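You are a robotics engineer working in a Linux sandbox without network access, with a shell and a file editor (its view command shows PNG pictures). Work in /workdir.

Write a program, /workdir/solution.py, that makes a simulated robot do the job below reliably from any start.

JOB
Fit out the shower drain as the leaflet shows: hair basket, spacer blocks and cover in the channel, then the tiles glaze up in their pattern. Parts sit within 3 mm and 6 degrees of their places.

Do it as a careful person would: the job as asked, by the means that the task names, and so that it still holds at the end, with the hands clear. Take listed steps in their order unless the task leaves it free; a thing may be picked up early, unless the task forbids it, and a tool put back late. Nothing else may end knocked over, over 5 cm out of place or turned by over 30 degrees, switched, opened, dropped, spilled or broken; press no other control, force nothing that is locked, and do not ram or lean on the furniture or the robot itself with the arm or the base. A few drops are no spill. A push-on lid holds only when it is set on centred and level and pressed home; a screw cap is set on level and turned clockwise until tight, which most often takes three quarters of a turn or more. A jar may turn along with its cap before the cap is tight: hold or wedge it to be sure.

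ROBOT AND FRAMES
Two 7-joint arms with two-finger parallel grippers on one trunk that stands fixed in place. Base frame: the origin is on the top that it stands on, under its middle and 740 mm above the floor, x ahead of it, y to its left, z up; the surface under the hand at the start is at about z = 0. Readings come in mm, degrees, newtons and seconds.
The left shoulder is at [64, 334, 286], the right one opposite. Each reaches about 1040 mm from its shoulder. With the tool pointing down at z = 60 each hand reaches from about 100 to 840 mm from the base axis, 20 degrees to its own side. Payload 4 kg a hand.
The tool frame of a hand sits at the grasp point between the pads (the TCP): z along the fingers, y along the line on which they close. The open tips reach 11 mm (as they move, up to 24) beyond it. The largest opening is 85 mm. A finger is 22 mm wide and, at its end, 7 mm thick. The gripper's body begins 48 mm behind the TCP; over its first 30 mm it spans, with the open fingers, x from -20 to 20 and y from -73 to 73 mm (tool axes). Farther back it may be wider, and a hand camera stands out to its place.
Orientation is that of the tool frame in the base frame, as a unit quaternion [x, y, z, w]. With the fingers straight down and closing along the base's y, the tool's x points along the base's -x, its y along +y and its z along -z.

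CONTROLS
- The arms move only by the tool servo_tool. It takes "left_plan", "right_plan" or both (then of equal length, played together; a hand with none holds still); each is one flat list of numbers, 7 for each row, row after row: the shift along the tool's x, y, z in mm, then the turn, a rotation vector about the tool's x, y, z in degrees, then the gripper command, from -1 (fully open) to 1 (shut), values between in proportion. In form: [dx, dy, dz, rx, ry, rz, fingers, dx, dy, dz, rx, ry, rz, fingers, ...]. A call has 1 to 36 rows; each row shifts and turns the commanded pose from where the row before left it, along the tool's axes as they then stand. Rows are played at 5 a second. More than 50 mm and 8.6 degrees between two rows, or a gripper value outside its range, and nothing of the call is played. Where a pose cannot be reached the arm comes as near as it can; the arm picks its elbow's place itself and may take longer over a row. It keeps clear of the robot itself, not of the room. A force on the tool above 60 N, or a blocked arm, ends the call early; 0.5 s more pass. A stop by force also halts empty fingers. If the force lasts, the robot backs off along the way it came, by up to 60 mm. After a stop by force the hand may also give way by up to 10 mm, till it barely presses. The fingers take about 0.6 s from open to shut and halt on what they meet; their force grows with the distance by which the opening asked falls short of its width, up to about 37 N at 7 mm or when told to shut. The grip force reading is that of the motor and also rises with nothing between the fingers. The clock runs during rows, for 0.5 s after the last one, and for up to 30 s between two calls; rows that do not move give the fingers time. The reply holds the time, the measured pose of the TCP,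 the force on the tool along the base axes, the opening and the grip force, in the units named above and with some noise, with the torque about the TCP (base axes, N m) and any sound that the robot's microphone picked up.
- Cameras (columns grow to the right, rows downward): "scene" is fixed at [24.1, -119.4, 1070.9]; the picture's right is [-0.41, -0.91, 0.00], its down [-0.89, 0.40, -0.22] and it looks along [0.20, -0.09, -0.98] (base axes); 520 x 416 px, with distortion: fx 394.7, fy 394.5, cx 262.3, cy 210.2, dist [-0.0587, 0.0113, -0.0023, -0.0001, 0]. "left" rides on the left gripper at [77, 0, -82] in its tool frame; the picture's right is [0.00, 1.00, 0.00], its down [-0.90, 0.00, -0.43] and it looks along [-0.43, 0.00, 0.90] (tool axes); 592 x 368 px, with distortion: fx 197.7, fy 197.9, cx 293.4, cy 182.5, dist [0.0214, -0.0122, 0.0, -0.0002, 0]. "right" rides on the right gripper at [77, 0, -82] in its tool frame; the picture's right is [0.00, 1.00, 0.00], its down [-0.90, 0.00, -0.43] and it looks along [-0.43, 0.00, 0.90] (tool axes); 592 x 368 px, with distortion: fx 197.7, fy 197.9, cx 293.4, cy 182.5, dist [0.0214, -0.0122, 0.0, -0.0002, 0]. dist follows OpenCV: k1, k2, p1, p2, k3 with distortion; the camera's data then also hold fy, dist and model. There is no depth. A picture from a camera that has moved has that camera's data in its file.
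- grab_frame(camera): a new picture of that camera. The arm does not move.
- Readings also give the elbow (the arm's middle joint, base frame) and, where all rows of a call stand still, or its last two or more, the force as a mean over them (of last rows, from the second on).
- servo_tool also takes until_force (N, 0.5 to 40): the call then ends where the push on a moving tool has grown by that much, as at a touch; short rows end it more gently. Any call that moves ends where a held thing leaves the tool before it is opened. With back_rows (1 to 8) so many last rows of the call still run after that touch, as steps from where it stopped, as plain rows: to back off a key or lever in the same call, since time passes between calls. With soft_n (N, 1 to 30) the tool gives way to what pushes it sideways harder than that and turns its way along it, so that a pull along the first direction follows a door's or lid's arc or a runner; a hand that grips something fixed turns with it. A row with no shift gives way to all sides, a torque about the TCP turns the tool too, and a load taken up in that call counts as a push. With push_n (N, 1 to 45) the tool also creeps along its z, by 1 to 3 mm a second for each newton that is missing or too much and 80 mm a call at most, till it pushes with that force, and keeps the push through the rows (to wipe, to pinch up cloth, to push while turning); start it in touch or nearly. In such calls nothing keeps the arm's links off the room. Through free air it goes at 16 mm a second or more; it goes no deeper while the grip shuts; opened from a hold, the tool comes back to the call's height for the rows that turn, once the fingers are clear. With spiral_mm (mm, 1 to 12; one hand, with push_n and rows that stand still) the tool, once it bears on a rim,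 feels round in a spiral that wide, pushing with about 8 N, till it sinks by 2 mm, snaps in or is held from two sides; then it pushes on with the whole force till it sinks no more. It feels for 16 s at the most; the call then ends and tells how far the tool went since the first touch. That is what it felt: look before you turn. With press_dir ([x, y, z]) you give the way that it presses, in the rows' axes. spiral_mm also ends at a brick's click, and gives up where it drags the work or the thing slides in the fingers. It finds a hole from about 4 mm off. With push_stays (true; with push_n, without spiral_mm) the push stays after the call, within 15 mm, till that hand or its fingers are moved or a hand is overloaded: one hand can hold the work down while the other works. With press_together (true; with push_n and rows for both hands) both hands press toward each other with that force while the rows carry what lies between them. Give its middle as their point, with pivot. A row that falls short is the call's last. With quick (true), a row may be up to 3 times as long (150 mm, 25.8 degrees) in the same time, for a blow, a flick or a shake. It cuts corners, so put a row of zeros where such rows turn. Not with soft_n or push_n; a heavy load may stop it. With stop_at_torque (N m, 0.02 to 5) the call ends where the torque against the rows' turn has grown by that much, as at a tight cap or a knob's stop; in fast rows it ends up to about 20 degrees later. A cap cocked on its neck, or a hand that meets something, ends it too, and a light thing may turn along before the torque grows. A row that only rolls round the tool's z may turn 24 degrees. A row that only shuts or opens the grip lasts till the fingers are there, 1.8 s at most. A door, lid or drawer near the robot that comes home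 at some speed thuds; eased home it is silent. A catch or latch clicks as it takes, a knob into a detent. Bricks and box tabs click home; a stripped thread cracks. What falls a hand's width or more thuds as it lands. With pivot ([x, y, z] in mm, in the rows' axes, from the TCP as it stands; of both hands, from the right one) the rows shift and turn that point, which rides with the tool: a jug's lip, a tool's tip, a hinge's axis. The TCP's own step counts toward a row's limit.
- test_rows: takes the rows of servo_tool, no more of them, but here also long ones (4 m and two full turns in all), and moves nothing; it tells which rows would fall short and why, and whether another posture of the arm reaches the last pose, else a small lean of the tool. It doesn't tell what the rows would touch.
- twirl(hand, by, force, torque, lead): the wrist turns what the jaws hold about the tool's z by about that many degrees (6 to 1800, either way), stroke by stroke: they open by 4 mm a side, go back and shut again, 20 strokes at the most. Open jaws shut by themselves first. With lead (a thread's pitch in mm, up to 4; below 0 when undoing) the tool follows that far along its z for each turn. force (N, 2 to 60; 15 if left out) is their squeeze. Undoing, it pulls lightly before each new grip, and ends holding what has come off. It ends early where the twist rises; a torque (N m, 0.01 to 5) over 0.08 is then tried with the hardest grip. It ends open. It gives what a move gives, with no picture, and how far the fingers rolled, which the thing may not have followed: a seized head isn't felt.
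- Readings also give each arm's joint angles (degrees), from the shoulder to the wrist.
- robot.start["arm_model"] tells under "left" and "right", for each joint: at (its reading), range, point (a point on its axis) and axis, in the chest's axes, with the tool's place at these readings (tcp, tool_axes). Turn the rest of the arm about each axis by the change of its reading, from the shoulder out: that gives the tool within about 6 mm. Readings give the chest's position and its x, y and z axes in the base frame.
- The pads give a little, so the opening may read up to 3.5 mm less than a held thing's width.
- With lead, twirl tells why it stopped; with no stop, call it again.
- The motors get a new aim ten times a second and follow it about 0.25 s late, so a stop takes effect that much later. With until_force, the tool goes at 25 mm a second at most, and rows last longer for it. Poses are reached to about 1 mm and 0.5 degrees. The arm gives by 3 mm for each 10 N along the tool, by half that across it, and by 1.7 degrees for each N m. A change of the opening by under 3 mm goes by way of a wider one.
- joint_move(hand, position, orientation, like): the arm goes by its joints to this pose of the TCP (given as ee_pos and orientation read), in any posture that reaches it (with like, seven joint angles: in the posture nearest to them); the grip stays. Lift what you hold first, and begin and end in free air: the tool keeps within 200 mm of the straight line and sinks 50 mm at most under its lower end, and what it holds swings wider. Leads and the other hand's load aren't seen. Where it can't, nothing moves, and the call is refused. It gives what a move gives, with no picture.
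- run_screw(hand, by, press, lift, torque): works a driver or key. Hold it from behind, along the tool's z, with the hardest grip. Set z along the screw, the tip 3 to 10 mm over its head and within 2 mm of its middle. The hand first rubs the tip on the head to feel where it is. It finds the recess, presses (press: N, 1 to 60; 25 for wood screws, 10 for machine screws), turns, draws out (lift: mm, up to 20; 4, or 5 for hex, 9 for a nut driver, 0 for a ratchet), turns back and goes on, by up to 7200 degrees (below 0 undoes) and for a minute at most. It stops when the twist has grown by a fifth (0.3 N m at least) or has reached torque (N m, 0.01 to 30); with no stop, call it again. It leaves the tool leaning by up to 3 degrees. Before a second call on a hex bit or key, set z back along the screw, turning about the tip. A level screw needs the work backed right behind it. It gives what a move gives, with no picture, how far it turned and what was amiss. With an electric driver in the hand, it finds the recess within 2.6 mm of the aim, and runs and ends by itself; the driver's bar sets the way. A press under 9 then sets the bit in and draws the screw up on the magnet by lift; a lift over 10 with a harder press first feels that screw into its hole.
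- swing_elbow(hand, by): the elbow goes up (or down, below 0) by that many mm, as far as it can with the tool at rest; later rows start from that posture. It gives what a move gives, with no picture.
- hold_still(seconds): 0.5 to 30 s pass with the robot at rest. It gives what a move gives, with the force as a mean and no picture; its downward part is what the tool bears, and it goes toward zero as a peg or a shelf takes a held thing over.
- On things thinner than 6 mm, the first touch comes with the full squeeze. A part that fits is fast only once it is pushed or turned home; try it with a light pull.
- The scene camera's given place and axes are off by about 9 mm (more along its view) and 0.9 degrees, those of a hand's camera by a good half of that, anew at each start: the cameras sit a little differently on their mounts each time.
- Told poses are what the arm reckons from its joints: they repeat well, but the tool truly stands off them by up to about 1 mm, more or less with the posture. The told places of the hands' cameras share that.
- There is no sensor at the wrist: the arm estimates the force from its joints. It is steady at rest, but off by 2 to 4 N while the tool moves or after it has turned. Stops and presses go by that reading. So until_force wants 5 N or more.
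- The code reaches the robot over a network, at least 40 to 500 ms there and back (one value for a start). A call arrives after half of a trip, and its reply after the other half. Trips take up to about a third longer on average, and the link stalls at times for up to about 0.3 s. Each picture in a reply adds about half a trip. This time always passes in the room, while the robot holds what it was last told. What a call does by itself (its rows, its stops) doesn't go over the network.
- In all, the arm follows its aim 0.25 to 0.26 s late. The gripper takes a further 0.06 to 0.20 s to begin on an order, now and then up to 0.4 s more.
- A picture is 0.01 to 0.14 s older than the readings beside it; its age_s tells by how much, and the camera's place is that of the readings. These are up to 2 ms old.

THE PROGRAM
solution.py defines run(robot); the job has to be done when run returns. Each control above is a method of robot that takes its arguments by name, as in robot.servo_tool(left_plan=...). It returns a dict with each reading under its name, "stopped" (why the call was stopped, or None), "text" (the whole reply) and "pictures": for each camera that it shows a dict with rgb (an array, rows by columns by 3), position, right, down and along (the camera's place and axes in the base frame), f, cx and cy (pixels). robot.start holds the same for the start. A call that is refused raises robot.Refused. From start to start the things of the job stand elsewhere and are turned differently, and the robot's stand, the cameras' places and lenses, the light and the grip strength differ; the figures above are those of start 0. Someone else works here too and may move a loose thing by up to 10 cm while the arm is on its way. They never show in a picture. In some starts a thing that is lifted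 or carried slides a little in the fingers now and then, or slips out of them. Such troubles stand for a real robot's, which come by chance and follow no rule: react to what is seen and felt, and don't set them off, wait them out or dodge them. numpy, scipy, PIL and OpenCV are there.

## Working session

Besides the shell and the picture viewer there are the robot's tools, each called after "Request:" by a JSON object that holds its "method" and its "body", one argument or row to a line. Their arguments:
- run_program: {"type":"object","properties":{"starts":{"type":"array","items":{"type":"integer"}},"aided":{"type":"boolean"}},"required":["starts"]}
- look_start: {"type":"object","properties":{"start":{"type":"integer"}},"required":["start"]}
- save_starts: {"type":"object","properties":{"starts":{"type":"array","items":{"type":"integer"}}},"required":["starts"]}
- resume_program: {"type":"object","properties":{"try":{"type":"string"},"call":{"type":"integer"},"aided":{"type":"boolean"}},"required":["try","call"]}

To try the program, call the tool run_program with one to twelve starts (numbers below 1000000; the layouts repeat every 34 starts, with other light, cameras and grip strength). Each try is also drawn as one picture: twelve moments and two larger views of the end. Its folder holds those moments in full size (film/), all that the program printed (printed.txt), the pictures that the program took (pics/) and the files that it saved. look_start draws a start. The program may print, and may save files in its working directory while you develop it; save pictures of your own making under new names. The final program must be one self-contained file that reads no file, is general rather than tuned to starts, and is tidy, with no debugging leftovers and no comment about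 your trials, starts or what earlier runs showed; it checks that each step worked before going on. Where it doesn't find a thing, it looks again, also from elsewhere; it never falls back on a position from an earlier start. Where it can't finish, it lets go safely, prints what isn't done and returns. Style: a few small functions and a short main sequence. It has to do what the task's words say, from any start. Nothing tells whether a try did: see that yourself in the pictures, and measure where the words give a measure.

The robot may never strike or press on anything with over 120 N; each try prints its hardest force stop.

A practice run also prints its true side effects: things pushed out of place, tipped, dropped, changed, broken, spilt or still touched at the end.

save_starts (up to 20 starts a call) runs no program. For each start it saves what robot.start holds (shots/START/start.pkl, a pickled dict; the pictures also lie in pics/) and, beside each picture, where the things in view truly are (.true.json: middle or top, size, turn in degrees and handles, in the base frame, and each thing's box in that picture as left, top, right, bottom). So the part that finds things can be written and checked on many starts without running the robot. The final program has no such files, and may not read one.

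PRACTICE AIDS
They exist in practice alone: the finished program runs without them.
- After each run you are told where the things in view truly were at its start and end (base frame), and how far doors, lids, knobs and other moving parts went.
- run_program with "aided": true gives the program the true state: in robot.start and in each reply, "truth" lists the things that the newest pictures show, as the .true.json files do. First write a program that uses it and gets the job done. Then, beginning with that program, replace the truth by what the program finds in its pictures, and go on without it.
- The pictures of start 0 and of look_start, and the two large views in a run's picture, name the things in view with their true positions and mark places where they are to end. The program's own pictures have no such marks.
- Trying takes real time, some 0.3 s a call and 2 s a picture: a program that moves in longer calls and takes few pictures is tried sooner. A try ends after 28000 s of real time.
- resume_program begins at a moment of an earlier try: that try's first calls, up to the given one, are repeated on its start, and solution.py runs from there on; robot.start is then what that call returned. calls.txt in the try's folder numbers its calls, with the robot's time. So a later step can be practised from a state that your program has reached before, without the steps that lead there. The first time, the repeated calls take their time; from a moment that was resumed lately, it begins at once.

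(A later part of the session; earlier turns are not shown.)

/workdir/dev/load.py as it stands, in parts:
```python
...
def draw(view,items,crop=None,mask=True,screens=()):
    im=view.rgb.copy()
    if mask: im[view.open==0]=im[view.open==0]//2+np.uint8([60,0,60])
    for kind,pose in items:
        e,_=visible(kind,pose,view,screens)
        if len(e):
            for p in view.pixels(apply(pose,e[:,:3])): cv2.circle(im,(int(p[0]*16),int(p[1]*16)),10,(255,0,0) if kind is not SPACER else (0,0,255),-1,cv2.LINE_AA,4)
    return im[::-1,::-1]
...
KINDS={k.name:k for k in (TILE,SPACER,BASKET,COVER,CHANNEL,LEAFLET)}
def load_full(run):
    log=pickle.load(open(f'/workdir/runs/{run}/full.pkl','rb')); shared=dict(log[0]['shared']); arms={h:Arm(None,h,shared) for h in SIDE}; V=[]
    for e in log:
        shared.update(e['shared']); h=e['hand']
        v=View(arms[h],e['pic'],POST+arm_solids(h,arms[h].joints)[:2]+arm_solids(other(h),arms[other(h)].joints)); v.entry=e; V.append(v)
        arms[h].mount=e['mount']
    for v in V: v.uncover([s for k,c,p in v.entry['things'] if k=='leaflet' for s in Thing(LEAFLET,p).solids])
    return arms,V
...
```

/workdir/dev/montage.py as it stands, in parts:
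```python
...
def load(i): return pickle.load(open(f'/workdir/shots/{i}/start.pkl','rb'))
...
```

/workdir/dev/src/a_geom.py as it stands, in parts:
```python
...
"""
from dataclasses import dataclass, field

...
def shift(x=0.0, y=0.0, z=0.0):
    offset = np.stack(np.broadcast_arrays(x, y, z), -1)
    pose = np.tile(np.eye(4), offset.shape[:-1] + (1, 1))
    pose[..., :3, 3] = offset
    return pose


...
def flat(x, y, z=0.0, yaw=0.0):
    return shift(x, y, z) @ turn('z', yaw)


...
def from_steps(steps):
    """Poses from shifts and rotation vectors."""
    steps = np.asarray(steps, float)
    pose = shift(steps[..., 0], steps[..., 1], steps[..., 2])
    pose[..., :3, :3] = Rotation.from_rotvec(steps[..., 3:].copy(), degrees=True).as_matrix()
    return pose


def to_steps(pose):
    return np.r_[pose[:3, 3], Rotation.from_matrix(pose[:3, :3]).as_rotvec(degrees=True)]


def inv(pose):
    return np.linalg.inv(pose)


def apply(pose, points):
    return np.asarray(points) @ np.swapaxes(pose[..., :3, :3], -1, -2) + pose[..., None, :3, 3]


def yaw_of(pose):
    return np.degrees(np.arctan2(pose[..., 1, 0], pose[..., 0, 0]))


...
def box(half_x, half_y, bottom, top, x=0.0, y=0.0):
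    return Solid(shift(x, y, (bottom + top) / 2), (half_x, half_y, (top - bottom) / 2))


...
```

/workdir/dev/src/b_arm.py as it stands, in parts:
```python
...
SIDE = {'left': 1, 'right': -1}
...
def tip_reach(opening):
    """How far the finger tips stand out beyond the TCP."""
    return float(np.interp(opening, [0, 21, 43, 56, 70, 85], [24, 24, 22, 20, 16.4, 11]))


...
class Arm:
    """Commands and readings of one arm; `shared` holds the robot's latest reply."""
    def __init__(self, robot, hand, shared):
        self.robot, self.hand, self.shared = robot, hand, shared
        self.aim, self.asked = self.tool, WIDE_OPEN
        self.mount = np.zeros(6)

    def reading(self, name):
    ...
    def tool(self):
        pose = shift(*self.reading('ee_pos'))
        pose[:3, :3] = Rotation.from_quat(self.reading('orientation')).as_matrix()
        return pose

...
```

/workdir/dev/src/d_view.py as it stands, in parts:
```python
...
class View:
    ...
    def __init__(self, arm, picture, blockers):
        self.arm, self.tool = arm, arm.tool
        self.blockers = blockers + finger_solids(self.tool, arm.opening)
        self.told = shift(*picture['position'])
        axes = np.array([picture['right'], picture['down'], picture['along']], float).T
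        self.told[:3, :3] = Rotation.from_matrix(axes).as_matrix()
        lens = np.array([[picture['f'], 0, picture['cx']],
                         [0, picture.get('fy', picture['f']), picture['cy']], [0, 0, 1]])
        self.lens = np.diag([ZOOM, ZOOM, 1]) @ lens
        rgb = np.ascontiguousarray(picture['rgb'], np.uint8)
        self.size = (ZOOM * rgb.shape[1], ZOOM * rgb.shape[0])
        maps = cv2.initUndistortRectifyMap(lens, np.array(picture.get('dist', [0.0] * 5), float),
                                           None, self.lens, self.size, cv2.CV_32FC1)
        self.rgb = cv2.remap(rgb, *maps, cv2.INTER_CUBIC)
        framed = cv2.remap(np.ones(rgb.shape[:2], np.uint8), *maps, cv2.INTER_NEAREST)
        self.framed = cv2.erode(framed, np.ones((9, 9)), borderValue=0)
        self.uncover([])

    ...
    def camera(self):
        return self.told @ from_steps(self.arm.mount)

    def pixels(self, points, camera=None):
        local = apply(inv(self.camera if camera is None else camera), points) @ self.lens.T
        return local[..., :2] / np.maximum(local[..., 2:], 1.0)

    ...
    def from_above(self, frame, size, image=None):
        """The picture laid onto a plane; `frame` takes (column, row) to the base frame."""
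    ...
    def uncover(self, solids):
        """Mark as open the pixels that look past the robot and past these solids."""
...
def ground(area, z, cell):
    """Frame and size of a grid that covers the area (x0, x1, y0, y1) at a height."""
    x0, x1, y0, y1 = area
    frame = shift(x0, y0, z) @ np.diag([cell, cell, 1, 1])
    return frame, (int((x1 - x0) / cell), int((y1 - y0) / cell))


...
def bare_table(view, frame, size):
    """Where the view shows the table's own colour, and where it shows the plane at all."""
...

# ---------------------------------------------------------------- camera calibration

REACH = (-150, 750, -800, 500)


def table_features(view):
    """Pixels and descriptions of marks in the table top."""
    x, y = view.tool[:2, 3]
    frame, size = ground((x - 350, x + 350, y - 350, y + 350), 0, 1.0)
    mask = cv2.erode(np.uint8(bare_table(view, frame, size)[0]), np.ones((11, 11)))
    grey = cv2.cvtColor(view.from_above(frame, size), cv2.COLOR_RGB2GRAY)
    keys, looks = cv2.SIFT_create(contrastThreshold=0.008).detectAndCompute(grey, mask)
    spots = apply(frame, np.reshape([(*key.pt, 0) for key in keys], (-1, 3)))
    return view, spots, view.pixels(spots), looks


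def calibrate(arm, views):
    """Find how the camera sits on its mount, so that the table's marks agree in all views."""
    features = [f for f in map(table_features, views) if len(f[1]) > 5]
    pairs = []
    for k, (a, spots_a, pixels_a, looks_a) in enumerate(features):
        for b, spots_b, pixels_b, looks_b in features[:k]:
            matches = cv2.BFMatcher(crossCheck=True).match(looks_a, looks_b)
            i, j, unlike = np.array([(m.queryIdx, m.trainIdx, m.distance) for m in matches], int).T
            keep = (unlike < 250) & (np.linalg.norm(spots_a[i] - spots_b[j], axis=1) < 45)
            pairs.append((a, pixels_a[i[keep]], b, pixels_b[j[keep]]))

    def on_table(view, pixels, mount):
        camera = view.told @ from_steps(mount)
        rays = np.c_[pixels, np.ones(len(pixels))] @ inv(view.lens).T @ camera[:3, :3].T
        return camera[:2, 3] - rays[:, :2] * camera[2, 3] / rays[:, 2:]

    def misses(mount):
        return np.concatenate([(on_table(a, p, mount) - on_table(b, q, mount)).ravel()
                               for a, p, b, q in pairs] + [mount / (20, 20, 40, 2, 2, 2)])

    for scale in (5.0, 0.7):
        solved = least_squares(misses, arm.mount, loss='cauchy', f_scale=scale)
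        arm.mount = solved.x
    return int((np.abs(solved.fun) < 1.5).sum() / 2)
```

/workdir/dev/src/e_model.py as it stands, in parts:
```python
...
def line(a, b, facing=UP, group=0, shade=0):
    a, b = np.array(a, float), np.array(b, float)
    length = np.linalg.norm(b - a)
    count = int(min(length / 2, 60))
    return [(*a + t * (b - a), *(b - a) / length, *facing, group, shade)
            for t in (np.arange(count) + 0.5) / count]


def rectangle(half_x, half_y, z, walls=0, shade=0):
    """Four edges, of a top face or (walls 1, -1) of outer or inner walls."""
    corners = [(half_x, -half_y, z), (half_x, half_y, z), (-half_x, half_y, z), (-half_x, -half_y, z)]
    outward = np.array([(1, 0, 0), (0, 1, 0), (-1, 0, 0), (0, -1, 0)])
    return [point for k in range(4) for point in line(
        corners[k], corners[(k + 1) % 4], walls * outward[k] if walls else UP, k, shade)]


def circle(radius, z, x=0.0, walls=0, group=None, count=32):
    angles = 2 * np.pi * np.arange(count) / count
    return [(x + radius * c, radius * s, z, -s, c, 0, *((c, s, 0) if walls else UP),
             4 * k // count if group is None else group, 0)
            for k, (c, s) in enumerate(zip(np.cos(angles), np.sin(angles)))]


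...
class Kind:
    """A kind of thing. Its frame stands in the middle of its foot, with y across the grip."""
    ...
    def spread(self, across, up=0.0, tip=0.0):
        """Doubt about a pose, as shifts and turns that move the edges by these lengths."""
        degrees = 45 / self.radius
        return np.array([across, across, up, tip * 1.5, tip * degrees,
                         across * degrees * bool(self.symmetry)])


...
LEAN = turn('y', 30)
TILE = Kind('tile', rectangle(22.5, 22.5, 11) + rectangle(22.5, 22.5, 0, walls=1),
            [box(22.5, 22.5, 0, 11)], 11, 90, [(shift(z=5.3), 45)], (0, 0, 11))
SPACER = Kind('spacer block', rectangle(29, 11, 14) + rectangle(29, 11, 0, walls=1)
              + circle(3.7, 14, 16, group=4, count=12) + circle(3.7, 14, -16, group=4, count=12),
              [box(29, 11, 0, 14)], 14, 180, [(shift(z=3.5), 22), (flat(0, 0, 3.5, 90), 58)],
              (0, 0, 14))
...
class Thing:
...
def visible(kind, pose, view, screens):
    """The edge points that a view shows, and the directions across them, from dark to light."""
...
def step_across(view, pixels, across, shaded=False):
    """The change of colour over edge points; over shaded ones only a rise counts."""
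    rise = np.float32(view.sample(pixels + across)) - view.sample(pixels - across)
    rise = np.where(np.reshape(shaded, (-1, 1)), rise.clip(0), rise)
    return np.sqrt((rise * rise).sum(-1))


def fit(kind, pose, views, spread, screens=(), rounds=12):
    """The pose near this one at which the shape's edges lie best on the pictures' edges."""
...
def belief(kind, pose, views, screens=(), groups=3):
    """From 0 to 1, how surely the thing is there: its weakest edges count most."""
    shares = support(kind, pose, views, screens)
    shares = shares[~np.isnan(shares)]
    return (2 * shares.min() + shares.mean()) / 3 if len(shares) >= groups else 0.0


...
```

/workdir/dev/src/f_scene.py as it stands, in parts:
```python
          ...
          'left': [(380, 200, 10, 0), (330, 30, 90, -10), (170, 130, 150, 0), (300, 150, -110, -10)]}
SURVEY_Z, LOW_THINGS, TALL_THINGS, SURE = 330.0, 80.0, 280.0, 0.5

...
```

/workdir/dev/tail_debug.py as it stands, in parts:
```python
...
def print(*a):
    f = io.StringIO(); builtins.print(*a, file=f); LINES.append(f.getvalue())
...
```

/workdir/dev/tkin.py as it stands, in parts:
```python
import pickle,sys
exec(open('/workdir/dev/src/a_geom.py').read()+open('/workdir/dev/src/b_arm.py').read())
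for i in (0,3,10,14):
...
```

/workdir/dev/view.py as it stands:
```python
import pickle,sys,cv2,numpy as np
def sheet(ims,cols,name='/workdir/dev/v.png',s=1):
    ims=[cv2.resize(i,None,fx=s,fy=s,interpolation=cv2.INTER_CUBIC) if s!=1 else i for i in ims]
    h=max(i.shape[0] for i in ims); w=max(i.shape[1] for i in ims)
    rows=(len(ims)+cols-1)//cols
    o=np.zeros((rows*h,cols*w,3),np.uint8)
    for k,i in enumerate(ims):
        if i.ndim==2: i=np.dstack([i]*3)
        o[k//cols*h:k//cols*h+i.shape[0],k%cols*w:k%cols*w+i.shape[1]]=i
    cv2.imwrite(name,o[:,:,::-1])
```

```bash
cd /workdir && cat > dev/t18.py <<'E'
exec(open('/workdir/dev/load.py').read())
run=sys.argv[1]; arms,V=load_full(run); m=pickle.load(open(f'/workdir/runs/{run}/mount.pkl','rb'))
for h in SIDE: arms[h].mount=m[h]
lo,hi=map(int,sys.argv[2:4]); ref=None
for k in range(lo,hi):
    v=V[k]; v.uncover([])
    if not v.entry['fits']: continue
    n,before,after,ok,a,others=v.entry['fits'][0]; K=KINDS[n]; op=v.entry['shared'][v.arm.hand+'_opening']
    sc=[s for k_,p in others for s in Thing(KINDS[k_],p).solids]
    held=any(abs(op-w)<2.5 for g,w in K.grips)
    if not held:
        ref=None
        if abs(before[2,3])<3:
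            b=before.copy(); b[2,3]=0; p=fit(K,b,[v],K.spread(1.5),sc); q=fit(K,p,[v],K.spread(1,1),sc); r=fit(K,p,[v],K.spread(1,1,1),sc)
            print(k,v.arm.hand[0],n,'table',p[:2,3],'%.1f'%yaw_of(p),'free z',to_steps(inv(p)@q)[:3],'6dof',to_steps(inv(p)@r))
        continue
    if ref is None: ref=inv(v.tool)@before
    p=fit(K,v.tool@ref,[v],K.spread(1.2),sc); r=fit(K,p,[v],K.spread(1,1,1),sc); T=inv(v.tool)@p
    R=v.tool[:3,:3].T@p[:3,:3]; 
    print(k,v.arm.hand[0],n,'   held',T[:3,3],'yaw %.1f'%((yaw_of(p)-yaw_of(v.tool)+45)%90-45),'6dof',to_steps(inv(p)@r),'b %.2f'%belief(K,p,[v],sc,1))
E
python3 dev/t18.py 009_start8 32 85
```

```text
32 l hair basket table [  58.82 -103.72] -0.1 free z [ 0.09  0.24 -0.87] 6dof [-0.03  0.14 -0.9  -0.13  0.19  0.  ]
33 l hair basket table [  58.34 -103.55] -0.1 free z [ 0.    0.46 -1.13] 6dof [-0.03  0.53 -1.12  0.2   0.06  0.  ]
34 l hair basket    held [-8.54  0.45 59.62] yaw 0.0 6dof [-0.03 -0.6   0.46 -1.03  0.32  0.  ] b 0.59
35 l hair basket    held [-8.29  0.65 59.66] yaw 0.1 6dof [-0.25 -0.46  0.45 -1.15  0.71 -0.  ] b 0.46
37 r spacer block table [ 179.57 -172.97] 32.0 free z [-0.27  0.03 -0.71] 6dof [-0.16 -0.01 -0.63 -0.13 -0.46  0.03]
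38 r spacer block table [ 179.64 -172.85] 31.7 free z [-0.76  0.16 -0.95] 6dof [-0.76  0.11 -0.96 -0.27  0.01 -0.29]
39 r spacer block    held [ 5.93  0.22 28.2 ] yaw -0.3 6dof [-0.73 -0.08 -0.82 -0.5  -0.33  0.04] b 0.60
40 r spacer block    held [ 6.04  0.32 28.17] yaw -0.2 6dof [-0.67 -0.07 -0.66 -0.18  0.06 -0.01] b 0.64
41 r spacer block    held [ 6.04  0.54 28.17] yaw 0.1 6dof [-0.68 -0.12 -0.66 -0.48  0.02 -0.05] b 0.72
43 l spacer block table [144.21 -89.86] -69.1 free z [-0.15  0.01 -0.55] 6dof [-0.09 -0.01 -0.5  -0.06 -0.77 -0.04]
44 l spacer block table [144.2  -89.89] -69.0 free z [-0.23 -0.01 -0.44] 6dof [-0.22  0.03 -0.45  0.17  0.03 -0.03]
45 l spacer block    held [ 0.44 -0.4  27.1 ] yaw 0.1 6dof [-0.18 -0.   -0.24 -0.07  0.2  -0.09] b 0.61
46 l spacer block    held [ 0.81 -0.79 27.1 ] yaw 0.0 6dof [-0.26  0.01 -0.4   0.08  0.28 -0.03] b 0.70
48 r cover table [ 404.09 -401.16] 87.9 free z [-0.21  0.03 -0.59] 6dof [-0.05 -0.01 -0.16 -0.46 -0.2  -0.02]
49 r cover table [ 404.33 -401.22] 87.9 free z [-0.09 -0.   -0.07] 6dof [-0.08  0.01 -0.05  0.19 -0.06  0.01]
50 r cover    held [ 5.79 -0.38 24.87] yaw 0.3 6dof [-0.18 -0.02 -0.5   0.26 -0.15  0.04] b 0.62
51 r cover    held [ 5.88 -0.12 24.86] yaw 0.4 6dof [-0.21  0.03 -0.47  0.37 -0.14 -0.  ] b 0.54
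52 r cover    held [ 5.78 -0.14 24.87] yaw 0.4 6dof [-0.15  0.01 -0.42  0.07 -0.25 -0.01] b 0.53
54 r tile table [ 394.94 -162.41] 2.6 free z [-0.18  0.04 -0.77] 6dof [-0.27  0.07 -0.79  0.16  0.45 -0.14]
55 r tile table [ 395.45 -162.24] 2.4 free z [-0.61  0.01 -1.55] 6dof [-0.57  0.04 -1.51  0.34 -0.12 -0.  ]
56 r tile    held [ 0.57 -0.87 27.11] yaw -0.3 6dof [-0.29  0.33 -0.76  0.55 -0.57 -0.01] b 0.45
57 r tile    held [ 0.93  0.19 27.11] yaw -0.3 6dof [-0.77  0.33 -1.54  0.16 -0.02  0.1 ] b 0.44
58 r tile    held [ 0.41  0.16 27.1 ] yaw -0.4 6dof [-0.53  0.42 -1.37  0.26 -0.57  0.01] b 0.46
60 l tile table [340.73 -85.94] -16.3 free z [-0.12  0.02 -0.65] 6dof [-0.1   0.02 -0.6   0.13 -0.09  0.  ]
61 l tile table [340.72 -85.78] -16.4 free z [-0.4  -0.1  -1.27] 6dof [-0.37 -0.06 -1.28  0.31 -0.15  0.22]
62 l tile    held [-2.58  1.16 29.08] yaw 0.4 6dof [-0.71 -0.05 -1.94 -0.95 -0.06  0.32] b 0.65
63 l tile    held [-2.45  0.5  29.11] yaw 0.2 6dof [-0.56 -0.48 -1.7  -0.54 -0.21  0.43] b 0.71
65 l tile table [ 189.89 -368.68] -26.5 free z [-0.02  0.26 -0.82] 6dof [ 0.    0.24 -0.82 -0.15 -0.12 -0.  ]
66 l tile table [ 189.93 -368.19] -26.4 free z [-0.04  0.58 -1.33] 6dof [-0.08  0.58 -1.34 -0.01  0.27 -0.03]
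67 l tile    held [-2.52 -0.25 28.1 ] yaw -0.3 6dof [ 0.31  0.56 -0.62 -1.78 -0.15 -0.55] b 0.48
68 l tile    held [-2.95  0.4  28.02] yaw -0.2 6dof [ 0.15  0.7  -1.51  0.48  0.23  0.1 ] b 0.67
69 l tile table [371.01 -80.73] 45.4 free z [-0.01  0.62 -1.37] 6dof [ 0.    0.62 -1.36 -0.01 -0.1  -0.12]
70 r tile table [371.73 -81.07] 45.3 free z [-0.25 -0.   -0.71] 6dof [-0.03  0.01 -0.59  0.04 -0.96 -0.05]
71 r tile table [371.47 -81.14] 45.3 free z [-0.44 -0.01 -1.06] 6dof [-0.3   0.03 -0.99  0.27 -0.49 -0.02]
72 r tile    held [ 0.45 -0.12 26.98] yaw 0.2 6dof [-0.47  0.08 -0.74 -0.08  0.16  0.01] b 0.80
73 r tile    held [ 1.    0.17 26.98] yaw -0.1 6dof [-0.41 -0.04 -0.67  0.17  0.1   0.05] b 0.82
75 l tile table [485.76 -50.61] -3.9 free z [ 0.    0.38 -0.85] 6dof [-0.07  0.17 -0.74 -0.7   0.42  0.11]
76 l tile table [485.62 -50.45] -3.8 free z [-0.06  0.61 -1.04] 6dof [-0.08  0.59 -1.04 -0.06  0.21 -0.05]
77 l tile    held [ 0.11  0.34 26.4 ] yaw 0.1 6dof [ 0.03  0.7  -0.76  0.99  0.26 -0.09] b 0.80
78 l tile    held [ 0.65  0.63 26.4 ] yaw -0.2 6dof [-0.07  0.82 -1.19  0.51  0.07  0.03] b 0.80
80 r tile table [ 253.25 -100.71] -49.4 free z [ 0.02 -0.48 -1.62] 6dof [ 0.14 -0.41 -1.59  1.04 -0.78 -0.25]
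81 r tile table [ 252.93 -101.09] -48.9 free z [-0.05 -0.81 -1.89] 6dof [-0.06 -0.67 -1.82  0.54  0.06 -0.33]
82 r tile    held [ 2.37 -0.73 27.8 ] yaw -1.4 6dof [-0.58 -0.43 -0.01  3.55 -0.32  1.63] b 0.35
83 r tile    held [ 2.69  0.19 27.81] yaw -0.9 6dof [ 0.59 -0.49  0.05  3.07  0.32 -0.24] b 0.25
```

```bash
cd /workdir && cat > dev/t19.py <<'E'
exec(open('/workdir/dev/load.py').read())
ims=[]
for run,ks in (('009_start8',(55,66,81,83)),('009_start19',(45,59,69,71))):
    arms,V=load_full(run)
    for k in ks:
        v=V[k]; n,before,after,*_=v.entry['fits'][0]; c=v.pixels(apply(after,[[0,0,5.]]))[0]/2
        raw=v.entry['pic']['rgb']; x,y=int(c[0]),int(c[1])
        ims.append(cv2.resize(np.ascontiguousarray(raw[y-45:y+45,x-52:x+52][::-1,::-1]),None,fx=3.5,fy=3.5,interpolation=cv2.INTER_CUBIC))
sheet(ims,4,s=1)
E
python3 dev/t19.py
```

```text
(no output)
```

View /workdir/dev/v.png

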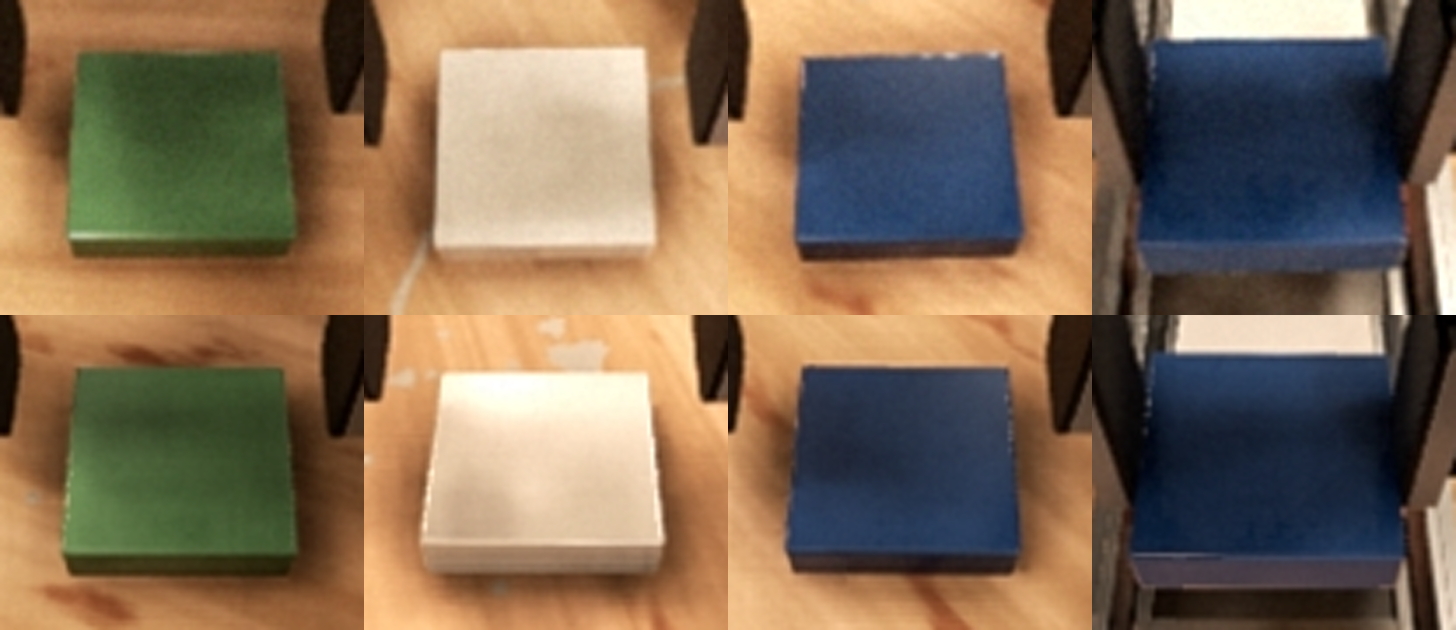

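```bash
cd /workdir && cat > dev/t20.py <<'E'
exec(open('/workdir/dev/load.py').read())
def FING(gap,tip,hx=11,th=7):
    e=[]
    for s in (1,-1):
        e+=line((-hx,s*gap,tip-22),(-hx,s*gap,tip-1),(0,0,-1))+line((-hx+1,s*gap,tip),(hx-1,s*gap,tip),(0,0,-1))+line((hx,s*(gap+.5),tip),(hx,s*(gap+th-.5),tip),(0,0,-1))
    return Kind('f',e,[],0)
for run in ('009_start8','009_start19','009_start17','009_start32'):
    arms,V=load_full(run); m=pickle.load(open(f'/workdir/runs/{run}/mount.pkl','rb'))
    for h in SIDE: arms[h].mount=m[h]
    R={}
    for v in V[:85]:
        if len(v.entry['fits'])!=1: continue
        n,before,after,ok,a,others=v.entry['fits'][0]
        if n not in('tile','spacer block') or abs(before[2,3])>.01 or v.tool[2,3]>70 or not ok: continue
        for b in (0,.2,.35,.5):
            hx,hy,H=(22.5,22.5,11) if n=='tile' else (29,11,14)
            K=Kind('t',rectangle(hx-b,hy-b,H-b)+rectangle(hx-b,hy-b,b,walls=1)+([] if n=='tile' else circle(3.7, 14, 16, group=4, count=12) + circle(3.7, 14, -16, group=4, count=12)),[],0)
            q=fit(K,after,[v],K.spread(1,1)); R.setdefault((n,b),[]).append(q[2,3])
    print(run,{k:'%.2f+-%.2f'%(np.mean(r),np.std(r)) for k,r in R.items()})
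    for h in SIDE:
        vs=[v for v in V[:16] if v.arm.hand==h and v.entry['shared'][h+'_opening']>80][:4]; out=[]
        for v in vs:
            op=v.entry['shared'][h+'_opening']; K=FING(op/2,tip_reach(op)); v.open=v.framed
            out.append(to_steps(inv(v.tool)@fit(K,v.tool,[v],(1.5,1.5,1.5,0,0,0)))[:3])
        print('   ',h,*out)
E
python3 dev/t20.py
```

```text
009_start8 {('spacer block', 0): '-0.83+-0.25', ('spacer block', 0.2): '-0.21+-0.11', ('spacer block', 0.35): '0.25+-0.03', ('spacer block', 0.5): '0.76+-0.01', ('tile', 0): '-1.49+-0.31', ('tile', 0.2): '-0.52+-0.39', ('tile', 0.35): '0.18+-0.44', ('tile', 0.5): '0.96+-0.51'}
    left [ 1.42  1.11 -0.32] [ 0.27  0.73 -0.8 ] [ 0.16 -0.34 -0.46] [ 1.07 -0.5  -0.89]
    right [-0.03 -0.76 -0.01] [-0.17 -0.19 -0.15] [-0.34  0.21 -1.12] [-0.47 -0.03 -0.59]
009_start19 {('spacer block', 0): '-0.47+-0.29', ('spacer block', 0.2): '0.12+-0.30', ('spacer block', 0.35): '0.67+-0.30', ('spacer block', 0.5): '1.08+-0.33', ('tile', 0): '-1.54+-0.35', ('tile', 0.2): '-0.55+-0.33', ('tile', 0.35): '0.25+-0.30', ('tile', 0.5): '1.02+-0.26'}
    left [ 0.24  0.9  -1.21] [-0.19 -0.07 -0.92] [ 0.04 -0.73 -0.87] [ 1.35  0.19 -0.6 ]
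    right [-0.12  0.03 -0.23] [ 0.06  0.64 -0.17] [-0.17  0.69  0.12] [0.24 0.39 0.18]
009_start17 {('spacer block', 0): '-0.80+-0.05', ('spacer block', 0.2): '0.10+-0.03', ('spacer block', 0.35): '0.59+-0.05', ('spacer block', 0.5): '1.17+-0.23', ('tile', 0): '-1.87+-0.15', ('tile', 0.2): '-0.93+-0.19', ('tile', 0.35): '-0.14+-0.15', ('tile', 0.5): '0.66+-0.02'}
    left [ 0.36 -0.62 -0.73] [ 0.79  0.08 -0.31] [ 0.72  0.59 -0.56] [-0.29  0.39 -0.79]
    right [-0.22 -0.3  -0.18] [ 0.07 -0.06  0.1 ] [0.11 0.09 0.07] [-0.32 -0.55 -0.15]
009_start32 {('spacer block', 0): '-0.47+-0.11', ('spacer block', 0.2): '0.40+-0.04', ('spacer block', 0.35): '0.94+-0.03', ('spacer block', 0.5): '1.53+-0.06', ('tile', 0): '-1.07+-0.00', ('tile', 0.2): '-0.11+-0.00', ('tile', 0.35): '0.49+-0.00', ('tile', 0.5): '1.05+-0.00'}
    left [-0.28  0.79 -0.69] [-0.89 -0.35 -0.54] [-0.44 -1.07 -0.68] [ 0.86 -0.75 -0.2 ]
    right [ 0.26 -1.56 -0.95] [ 0.1  -1.57 -0.44] [ 0.46 -1.36  0.03] [ 0.21 -1.53 -0.78]
```

```bash
cd /workdir && cat > dev/t21.py <<'E'
exec(open('/workdir/dev/load.py').read())
def FING(gap,tip,hx=11,th=7):
    e=[]
    for s in (1,-1):
        e+=line((-hx,s*gap,tip-22),(-hx,s*gap,tip-1),(0,0,-1))+line((-hx+1,s*gap,tip),(hx-1,s*gap,tip),(0,0,-1))+line((hx,s*(gap+.5),tip),(hx,s*(gap+th-.5),tip),(0,0,-1))
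    return Kind('f',e,[],0)
ims=[]
for run in ('009_start8','009_start32'):
    arms,V=load_full(run); m=pickle.load(open(f'/workdir/runs/{run}/mount.pkl','rb'))
    for h in SIDE: arms[h].mount=m[h]
    for h in SIDE:
        vs=[v for v in V[:85] if v.arm.hand==h and len(v.entry['fits'])==1 and abs(v.entry['fits'][0][1][2,3])<2 and v.entry['shared'][h+'_opening']>50][:8]; out=[]
        for v in vs:
            op=v.entry['shared'][h+'_opening']; K=FING(op/2,tip_reach(op)); v.open=v.framed
            out.append(to_steps(inv(v.tool)@fit(K,v.tool,[v],(1.5,1.5,1.5,0,0,0)))[:3])
        print(run,h,*out)
    if run=='009_start8':
        for v in [v for v in V[:16] if v.arm.hand=='left'][:4]:
            print(to_steps(inv(v.tool)@v.told), v.entry['shared']['left_opening'])
            op=85.2; K=FING(op/2,tip_reach(op)); v.open=v.framed; p=fit(K,v.tool,[v],(1.5,1.5,1.5,0,0,0))
            ims.append(cv2.resize(np.ascontiguousarray(draw(v,[(K,p)],mask=False)[200:360,410:780]),None,fx=2,fy=2))
sheet(ims,2,s=1)
E
python3 dev/t21.py
```

```text
009_start8 left [-0.05 -0.15 -1.46] [-0.04 -0.43 -0.51] [ 0.47  0.9  -1.22] [ 0.05  0.83 -0.8 ] [-0.21 -0.05 -1.23] [ 0.1   0.65 -0.83] [ 0.34  0.64 -0.95]
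009_start8 right [-0.27  0.06 -0.45] [-0.62  0.   -0.91] [-0.9   0.49 -1.38] [-1.02  0.47 -1.47] [-1.45  0.54 -1.53] [-0.8   0.33 -0.49] [ 0.1   0.13 -1.28] [-1.13  0.36 -1.96]
[ 77.07   0.93 -81.11 -19.8  -19.94  88.33] 85.1
[ 76.29   0.38 -81.01 -20.03 -19.98  88.32] 85.1
[ 76.02  -0.61 -80.84 -20.06 -19.9   88.44] 85.1
[ 77.29  -0.83 -81.05 -20.05 -20.02  88.33] 85.1
009_start32 left
009_start32 right [-0.12 -1.77 -1.33] [ 0.79 -1.37 -0.89] [-0.47 -1.72 -2.13] [-0.57 -1.16 -2.15]
```

View /workdir/dev/v.png

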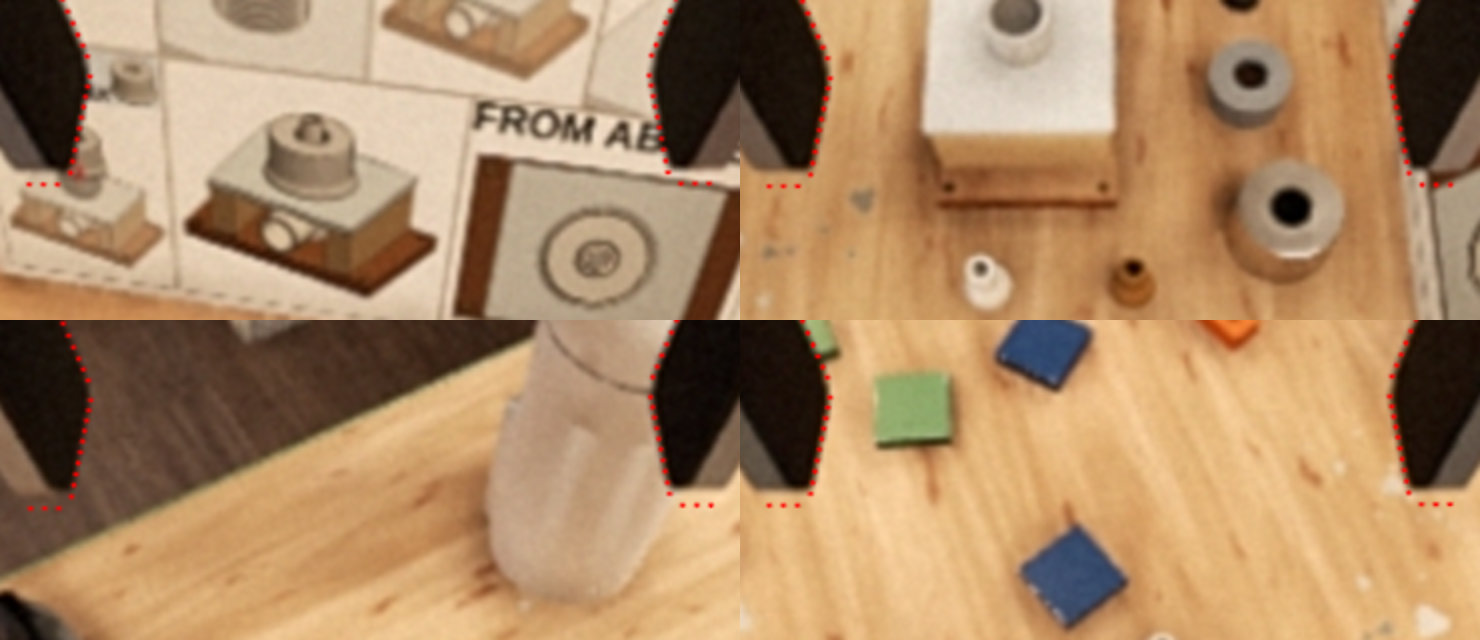

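```bash
cd /workdir && cat > dev/t22.py <<'E'
exec(open('/workdir/dev/load.py').read())
for run in ('009_start8','009_start19','009_start32'):
    arms,V=load_full(run)
    for h in SIDE:
        vs=[v for v in V if v.arm.hand==h]
        L=np.array([(inv(v.tool)@v.told)[:3,3] for v in vs])
        A=np.concatenate([np.c_[v.tool[:3,:3],np.eye(3)] for v in vs]); b=np.concatenate([v.told[:3,3]-v.tool[:3,3] for v in vs])
        x=np.linalg.lstsq(A,b,rcond=None)[0]; r=(b-A@x).reshape(-1,3)
        rel=[inv(vs[0].tool@inv(vs[0].tool)@vs[0].tool)@vs[0].told]
        rot=np.array([to_steps(inv(inv(vs[0].tool)@vs[0].told)@inv(v.tool)@v.told)[3:] for v in vs])
        print(run,h,len(vs),'tool-frame sd',L.std(0),'fit',x,'res sd',r.std(0),'rot sd',rot.std(0))
        if run=='009_start8' and h=='left':
            for v,q in list(zip(vs,r))[::3]: print('    ',v.tool[:3,3],'%.0f'%yaw_of(v.tool),q+x[3:],v.entry['pic'].get('age_s'))
print(V[0].entry['pic']['position'],V[0].entry['pic']['right'],V[0].entry['shared']['right_ee_pos'],V[0].entry['shared']['right_orientation'])
E
python3 dev/t22.py
```

```text
009_start8 left 36 tool-frame sd [0.51 0.59 0.27] fit [ 76.93  -0.02 -80.81  -0.42   0.87   0.13] res sd [0.18 0.2  0.26] rot sd [0.09 0.08 0.06]
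     [380.  200.1 329.6] -170 [-0.3   0.92  0.3 ] 0.033
     [300.1 150.1 329.8] 70 [-0.65  0.57  0.3 ] 0.021
     [314.6 102.5 322.8] 45 [0.03 1.06 0.01] 0.03
     [215.7 149.7 360. ] -5 [-0.3   0.89  0.04] 0.032
     [  58.2 -100.8   82.1] -90 [-0.37  1.04  0.2 ] 0.03
     [ 293.8 -380.5   96.6] -60 [-0.42  0.49  0.21] 0.032
     [ 297.5 -273.   127.3] -0 [-0.43  0.86  0.39] 0.042
     [340.7 -86.7 128.1] -17 [-0.53  0.72  0.26] 0.024
     [ 292.  -353.3  113.5] -90 [-0.4   0.64  0.12] 0.031
     [ 190.1 -366.9   50.4] -117 [-0.15  1.08  0.16] 0.03
     [369.5 -79.4  53.8] -44 [-0.37  0.86 -0.14] 0.029
     [ 290.1 -308.3  126.1] -90 [-0.01  0.98  0.86] 0.047
009_start8 right 100 tool-frame sd [0.29 0.26 0.21] fit [ 76.91   0.02 -81.36   0.04  -0.29  -0.17] res sd [0.19 0.2  0.21] rot sd [0.1  0.07 0.05]
009_start19 left 23 tool-frame sd [0.49 0.45 0.14] fit [ 76.83  -0.06 -81.26   0.04   0.73  -0.21] res sd [0.15 0.18 0.12] rot sd [0.05 0.05 0.04]
009_start19 right 93 tool-frame sd [0.27 0.23 0.2 ] fit [ 76.9    0.01 -81.33  -0.04  -0.26  -0.12] res sd [0.19 0.18 0.19] rot sd [0.05 0.05 0.05]
009_start32 left 23 tool-frame sd [0.55 0.56 0.21] fit [ 76.93  -0.04 -80.98  -0.1    0.88  -0.06] res sd [0.22 0.19 0.18] rot sd [0.07 0.06 0.06]
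009_start32 right 41 tool-frame sd [0.28 0.29 0.18] fit [ 76.91  -0.03 -81.44  -0.04  -0.28  -0.3 ] res sd [0.2  0.21 0.18] rot sd [0.06 0.07 0.06]
[ 283.4 -100.3  411.1] [0. 1. 0.] [360.1, -100.5, 329.7] [0.003, 1.0, 0.0, -0.002]
```

```bash
cd /workdir && python3 - <<'E'
p='dev/src/b_arm.py'; s=open(p).read()
s=s.replace("""        self.mount = np.zeros(6)
""","""        picture = shared['pictures'][hand]
        camera = shift(*picture['position'])
        axes = np.array([picture['right'], picture['down'], picture['along']], float).T
        camera[:3, :3] = Rotation.from_matrix(axes).as_matrix()
        self.mount = inv(self.tool) @ camera
""")
open(p,'w').write(s)
p='dev/src/d_view.py'; s=open(p).read()
s=s.replace("""        self.told = shift(*picture['position'])
        axes = np.array([picture['right'], picture['down'], picture['along']], float).T
        self.told[:3, :3] = Rotation.from_matrix(axes).as_matrix()
""","")
s=s.replace("return self.told @ from_steps(self.arm.mount)","return self.tool @ self.arm.mount")
s=s.replace("""    def pixels(self, points, camera=None):
        local = apply(inv(self.camera if camera is None else camera), points) @ self.lens.T
""","""    def pixels(self, points):
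        local = apply(inv(self.camera), points) @ self.lens.T
""")
a=s.index("# ---------------------------------------------------------------- camera calibration")
cal=s[a:]; s=s[:a].rstrip()+"\n"
open(p,'w').write(s)
open('dev/src/ee_calib.py','w').write('''

# ---------------------------------------------------------------- camera calibration

TIP_Z = 10.5
FINGERS = Kind('fingers', [point for y in (42.5, -42.5) for point in
                           line((-11, y, TIP_Z - 22), (-11, y, TIP_Z - 1), (0, 0, -1))
                           + line((-10, y, TIP_Z), (8, y, TIP_Z), (0, 0, -1))], [], 0)


def finger_offset(views):
    """How far the open fingers seem to stand off their place, in the tool's frame."""
    offsets = []
    for view in map(copy, views):
        view.open = view.framed
        pose = fit(FINGERS, view.tool, [view], (6, 6, 6, 0, 0, 0), rounds=18)
        offsets.append((inv(view.tool) @ pose)[:3, 3])
    return np.median(offsets, 0)


def table_features(view):
    """Places, rays and descriptions of marks in the table top."""
    x, y = view.tool[:2, 3]
    frame, size = ground((x - 350, x + 350, y - 350, y + 350), 0, 1.0)
    mask = cv2.erode(np.uint8(bare_table(view, frame, size)[0]), np.ones((11, 11)))
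    grey = cv2.cvtColor(view.from_above(frame, size), cv2.COLOR_RGB2GRAY)
    keys, looks = cv2.SIFT_create(contrastThreshold=0.008).detectAndCompute(grey, mask)
    spots = apply(frame, np.reshape([(*key.pt, 0) for key in keys], (-1, 3)))
    return view.tool, spots, apply(inv(view.camera), spots), looks


def calibrate(arm, views):
    """Find how the camera sits: the fingers must look right and the table's marks must agree."""
    arm.mount = shift(*-finger_offset(views)) @ arm.mount
    features, pairs = [f for f in map(table_features, views) if len(f[1]) > 5], []
    for k, (a, spots_a, rays_a, looks_a) in enumerate(features):
        for b, spots_b, rays_b, looks_b in features[:k]:
            matches = cv2.BFMatcher(crossCheck=True).match(looks_a, looks_b)
            i, j, unlike = np.array([(m.queryIdx, m.trainIdx, m.distance) for m in matches], int).T
            keep = (unlike < 250) & (np.linalg.norm(spots_a[i] - spots_b[j], axis=1) < 45)
            pairs.append((a, rays_a[i[keep]], b, rays_b[j[keep]]))

    def turned(angles):
        return from_steps((0, 0, TIP_Z, *angles)) @ shift(z=-TIP_Z) @ arm.mount

    def on_table(camera, rays):
        rays = rays @ camera[:3, :3].T
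        return camera[:2, 3] - rays[:, :2] * camera[2, 3] / rays[:, 2:]

    def misses(angles):
        mount = turned(angles)
        return np.concatenate([(on_table(a @ mount, p) - on_table(b @ mount, q)).ravel()
                               for a, p, b, q in pairs] + [angles / 2])

    angles = np.zeros(3)
    for scale in (5.0, 0.7):
        angles = least_squares(misses, angles, loss='cauchy', f_scale=scale).x
    arm.mount = turned(angles)
''')
p='dev/src/a_geom.py'; s=open(p).read()
s=s.replace("from dataclasses import dataclass, field","from copy import copy\nfrom dataclasses import dataclass, field")
open(p,'w').write(s)
p='dev/src/f_scene.py'; s=open(p).read()
s=s.replace("SURVEY_Z, LOW_THINGS","REACH = (-150, 750, -800, 500)\nSURVEY_Z, LOW_THINGS")
open(p,'w').write(s)
p='dev/src/e_model.py'; s=open(p).read()
s=s.replace("rectangle(22.5, 22.5, 11) + rectangle(22.5, 22.5, 0, walls=1),\n            [box(22.5, 22.5, 0, 11)], 11,","rectangle(22.2, 22.2, 10.7) + rectangle(22.2, 22.2, 0.3, walls=1),\n            [box(22.5, 22.5, 0, 11)], 10.7,")
s=s.replace("rectangle(29, 11, 14) + rectangle(29, 11, 0, walls=1)","rectangle(28.8, 10.8, 13.8) + rectangle(28.8, 10.8, 0.2, walls=1)")
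s=s.replace("[box(29, 11, 0, 14)], 14,","[box(29, 11, 0, 14)], 13.8,").replace("circle(3.7, 14, ","circle(3.7, 13.8, ")
open(p,'w').write(s)
p='dev/load.py'; s=open(p).read()
s=s.replace("shared=dict(log[0]['shared']); arms={h:Arm(None,h,shared) for h in SIDE}; V=[]","shared=dict(log[0]['shared']); V=[]; arms={}\n    for h in SIDE:\n        e=[e for e in log if e['hand']==h][0]; shared.update(e['shared']); shared['pictures']={h:e['pic']}; arms[h]=Arm(None,h,shared)")
s=s.replace("        arms[h].mount=e['mount']\n","        if np.ndim(e['mount'])==2: arms[h].mount=e['mount']\n")
open(p,'w').write(s)
E
ls dev/src; cat > dev/t23.py <<'E'
exec(open('/workdir/dev/load.py').read())
for run in sys.argv[1:]:
    arms,V=load_full(run)
    for h in SIDE:
        a=arms[h]; vs=[v for v in V[:11] if v.arm is a]; m0=a.mount.copy()
        each=np.array([finger_offset([v]) for v in vs]); t=time.time()
        calibrate(a,vs); print(run,h,'fingers',np.median(each,0),'sd',each.std(0),'mount',to_steps(inv(m0)@a.mount),'%.1fs'%(time.time()-t))
        Z={}
        for v in V[11:90]:
            if v.arm is not a: continue
            v.uncover([])
            for n,before,after,ok,_,others in v.entry['fits']:
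                z0=0 if abs(before[2,3])<3 else 60 if n=='cover' and abs(before[2,3]-60)<3.5 and len(Z.get('cover60',[]))<5 else None
                if z0 is None or not ok or (n=='channel' and any(f[0]=='cover' for f in v.entry['fits'])): continue
                K=KINDS[n]; sc=[s for k_,p in others for s in Thing(KINDS[k_],p).solids]; b=flat(*after[:2,3],z0,yaw_of(after))
                p=fit(K,b,[v],K.spread(1.5,1),sc); Z.setdefault(n+str(z0),[]).append(p[2,3]-z0)
        print('     ',{k:'%.1f+-%.1f'%(np.mean(z),np.std(z)) for k,z in Z.items()})
    pickle.dump({h:arms[h].mount for h in SIDE},open(f'/workdir/runs/{run}/mount.pkl','wb'))
E
python3 dev/t23.py 009_start8 009_start19 009_start17 009_start32
```

```text
a_geom.py
b_arm.py
c_route.py
d_view.py
e_model.py
ee_calib.py
f_scene.py
g_plan.py
h_act.py
009_start8 left fingers [-1.32  1.44 -0.15] sd [0.08 0.05 0.05] mount [-2.11 -0.74 -0.56  0.26  0.4   0.27] 1.4s
      {'hair basket0': '-1.1+-0.1', 'channel0': '0.2+-0.3', 'spacer block0': '-0.0+-0.3', 'tile0': '0.2+-0.2', 'cover60': '-0.1+-0.4'}
009_start8 right fingers [ 2.13 -1.65  2.7 ] sd [0.1  0.06 0.18] mount [ 2.31  2.58 -1.4  -0.25 -0.17  0.68] 2.8s
      {'spacer block0': '-0.0+-0.0', 'channel0': '0.6+-0.4', 'cover0': '-0.3+-0.3', 'cover60': '0.3+-0.3', 'tile0': '-0.1+-0.4'}
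009_start19 left fingers [ 3.16  6.91 -0.62] sd [0.02 0.03 0.08] mount [-6.83  1.65  2.14 -0.48 -0.09 -0.2 ] 1.1s
      {'spacer block0': '-0.1+-0.2', 'channel0': '-0.6+-0.1', 'tile0': '-0.3+-0.6', 'cover60': '0.3+-0.1'}
009_start19 right fingers [-1.76  1.69 -1.79] sd [0.03 0.02 0.1 ] mount [-2.37 -2.28  0.85  0.04  0.28 -0.2 ] 2.7s
      {'hair basket0': '-1.2+-0.0', 'channel0': '0.9+-0.3', 'spacer block0': '0.6+-0.1', 'cover0': '0.7+-0.2', 'cover60': '0.5+-0.1', 'tile0': '0.3+-0.5'}
009_start17 left fingers [ 2.18 -7.79 -6.23] sd [0.14 0.05 0.05] mount [ 7.5  -1.07  6.67 -0.24  0.29  0.47] 0.9s
      {'spacer block0': '0.0+-0.1', 'channel0': '0.0+-0.2', 'cover60': '0.0+-0.5', 'tile0': '-0.3+-0.5'}
009_start17 right fingers [ 7.61  0.3  -1.62] sd [0.04 0.01 0.08] mount [-0.18  4.35  5.14 -0.95 -0.11 -0.22] 2.7s
      {'hair basket0': '-1.3+-0.2', 'channel0': '0.4+-0.3', 'spacer block0': '0.4+-0.0', 'cover0': '-0.0+-0.2', 'cover60': '0.3+-0.4', 'tile0': '-0.2+-0.1'}
009_start32 left fingers [-0.72  2.69 -1.92] sd [0.13 0.02 0.07] mount [-1.95 -0.66  1.19  0.42 -0.2   0.66] 1.0s
      {'spacer block0': '0.4+-0.3', 'channel0': '-0.1+-0.1', 'cover60': '-0.5+-0.3'}
009_start32 right fingers [ 3.08 -3.45 -2.34] sd [0.08 0.04 0.1 ] mount [ 2.9   1.17  3.59 -0.31  0.3   0.09] 1.9s
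      {'hair basket0': '-1.6+-0.2', 'channel0': '0.2+-0.3', 'spacer block0': '0.2+-0.2', 'cover0': '-0.9+-0.3', 'cover60': '-0.3+-0.1', 'tile0': '-0.2+-0.2'}
```

```bash
cd /workdir && python3 dev/t17.py 009_start8 295 -383 -90 32 48 channel | cut -c1-52;  python3 dev/t17.py 009_start17 295 -383 -90 20 36 channel | cut -c1-52;  python3 dev/t17.py 009_start32 295 -383 -90 11 32 channel | cut -c1-52; cat > dev/t24.py <<'E'
exec(open('/workdir/dev/load.py').read())
S=[]
for run in ('009_start8','009_start19','009_start17','009_start32'):
    arms,V=load_full(run); m=pickle.load(open(f'/workdir/runs/{run}/mount.pkl','rb'))
    for h in SIDE: arms[h].mount=m[h]
    for v in V[:40]:
        if len(v.entry['fits'])==1 and v.entry['fits'][0][0]=='hair basket' and v.entry['fits'][0][3]: v.uncover([]); S.append((v,v.entry['fits'][0][2]))
def mk(r1,z1,r2,rb,zb,rk,zk): return Kind('b',circle(r1,z1)+circle(r2,z1)+circle(rb,zb,walls=1)+circle(rk,zk,group=4,count=20),[],0,0)
def sc(par):
    K=mk(*par); tot=0
    for v,p in S:
        p=fit(K,p,[v],K.spread(.7),rounds=6); e,a=visible(K,p,v,()); tot+=np.sqrt(step_across(v,v.pixels(apply(p,e[:,:3])),a*1.2)+6).mean()
    return tot/len(S)
par=np.array([20.5,26,18.5,20.5,0,7,46.]); best=sc(par); print(len(S),best)
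for step in (.6,.3,.3,.15):
    for i in range(7):
        for s in (step,-step):
            q=par.copy(); q[i]+=s; c=sc(q)
            if c>best: par,best=q,c; break
    print(par,best)
K=mk(*par); print([round(fit(K,p,[v],K.spread(1,1))[2,3],1) for v,p in S])
E
python3 dev/t24.py
```

```text
34 l tool y    0 z 160 yaw  -60   -0.2    0.8  -0.1 
35 l tool y    2 z 119 yaw  -60   -0.3    1.3  -0.0 
36 l tool y    2 z  97 yaw  -60   -0.7    0.9   0.0 
39 r tool y -110 z 128 yaw    0    0.0   -0.3  -0.1 
40 r tool y -111 z  97 yaw    0   -0.5   -0.3  -0.1 
41 r tool y -112 z  91 yaw   -0   -0.6   -0.3  -0.0 
42 r tool y -111 z 101 yaw    0   -0.5   -0.4  -0.1 
45 l tool y  110 z 127 yaw   -0   -1.0    0.2  -0.0 
46 l tool y  111 z  95 yaw    0   -1.4    0.2   0.0 
47 l tool y  113 z  98 yaw    0   -1.0    0.4   0.1 
21 r tool y   -0 z 158 yaw  -60   -0.5   -0.3  -0.1 
22 r tool y   -1 z 118 yaw  -60   -0.5    0.5  -0.1 
23 r tool y   -2 z  95 yaw  -60   -0.6    0.9  -0.2 
26 r tool y -111 z 130 yaw   -0   -1.0   -0.8  -0.1 
27 r tool y -112 z  99 yaw   -0   -1.6   -0.8   0.1 
28 r tool y -112 z  91 yaw    0   -1.8   -0.9  -0.0 
29 r tool y -113 z 102 yaw   -0   -1.0   -1.0  -0.0 
32 l tool y  109 z 127 yaw    0   -1.1    0.1  -0.1 
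33 l tool y  112 z  94 yaw    0   -1.1    0.1  -0.2 
34 l tool y  112 z  99 yaw    0   -1.3    0.2  -0.2 
13 r tool y    0 z 160 yaw   -1   -1.2   -0.3  -0.1 
14 r tool y    1 z 119 yaw   -0   -1.5   -1.0   0.0 
15 r tool y    0 z  98 yaw   -0   -1.6   -1.4   0.1 
23 r tool y -111 z 128 yaw    0   -1.4    0.1   0.0 
24 r tool y -112 z  96 yaw   -0   -1.5   -0.4   0.0 
25 r tool y -112 z  99 yaw   -0   -1.6   -0.4  -0.2 
28 l tool y  110 z 127 yaw   -0   -1.1    0.1   0.1 
29 l tool y  111 z  96 yaw   -0   -1.0    0.3   0.1 
30 l tool y  113 z  94 yaw    0   -1.2    0.2   0.0 
10 7.8358393
[20.5 26.  17.9 19.9  0.   7.  45.4] 8.299693
[20.5 26.3 17.9 19.9  0.   7.  45.1] 8.324272
[20.5 26.3 17.9 19.9  0.   7.  45.1] 8.324272
[20.5  26.3  17.9  20.05 -0.15  7.   45.1 ] 8.326583
[np.float64(-0.4), np.float64(-0.2), np.float64(-0.1), np.float64(0.5), np.float64(-0.1), np.float64(0.3), np.float64(-0.1), np.float64(0.0), np.float64(-0.4), np.float64(-0.5)]
```

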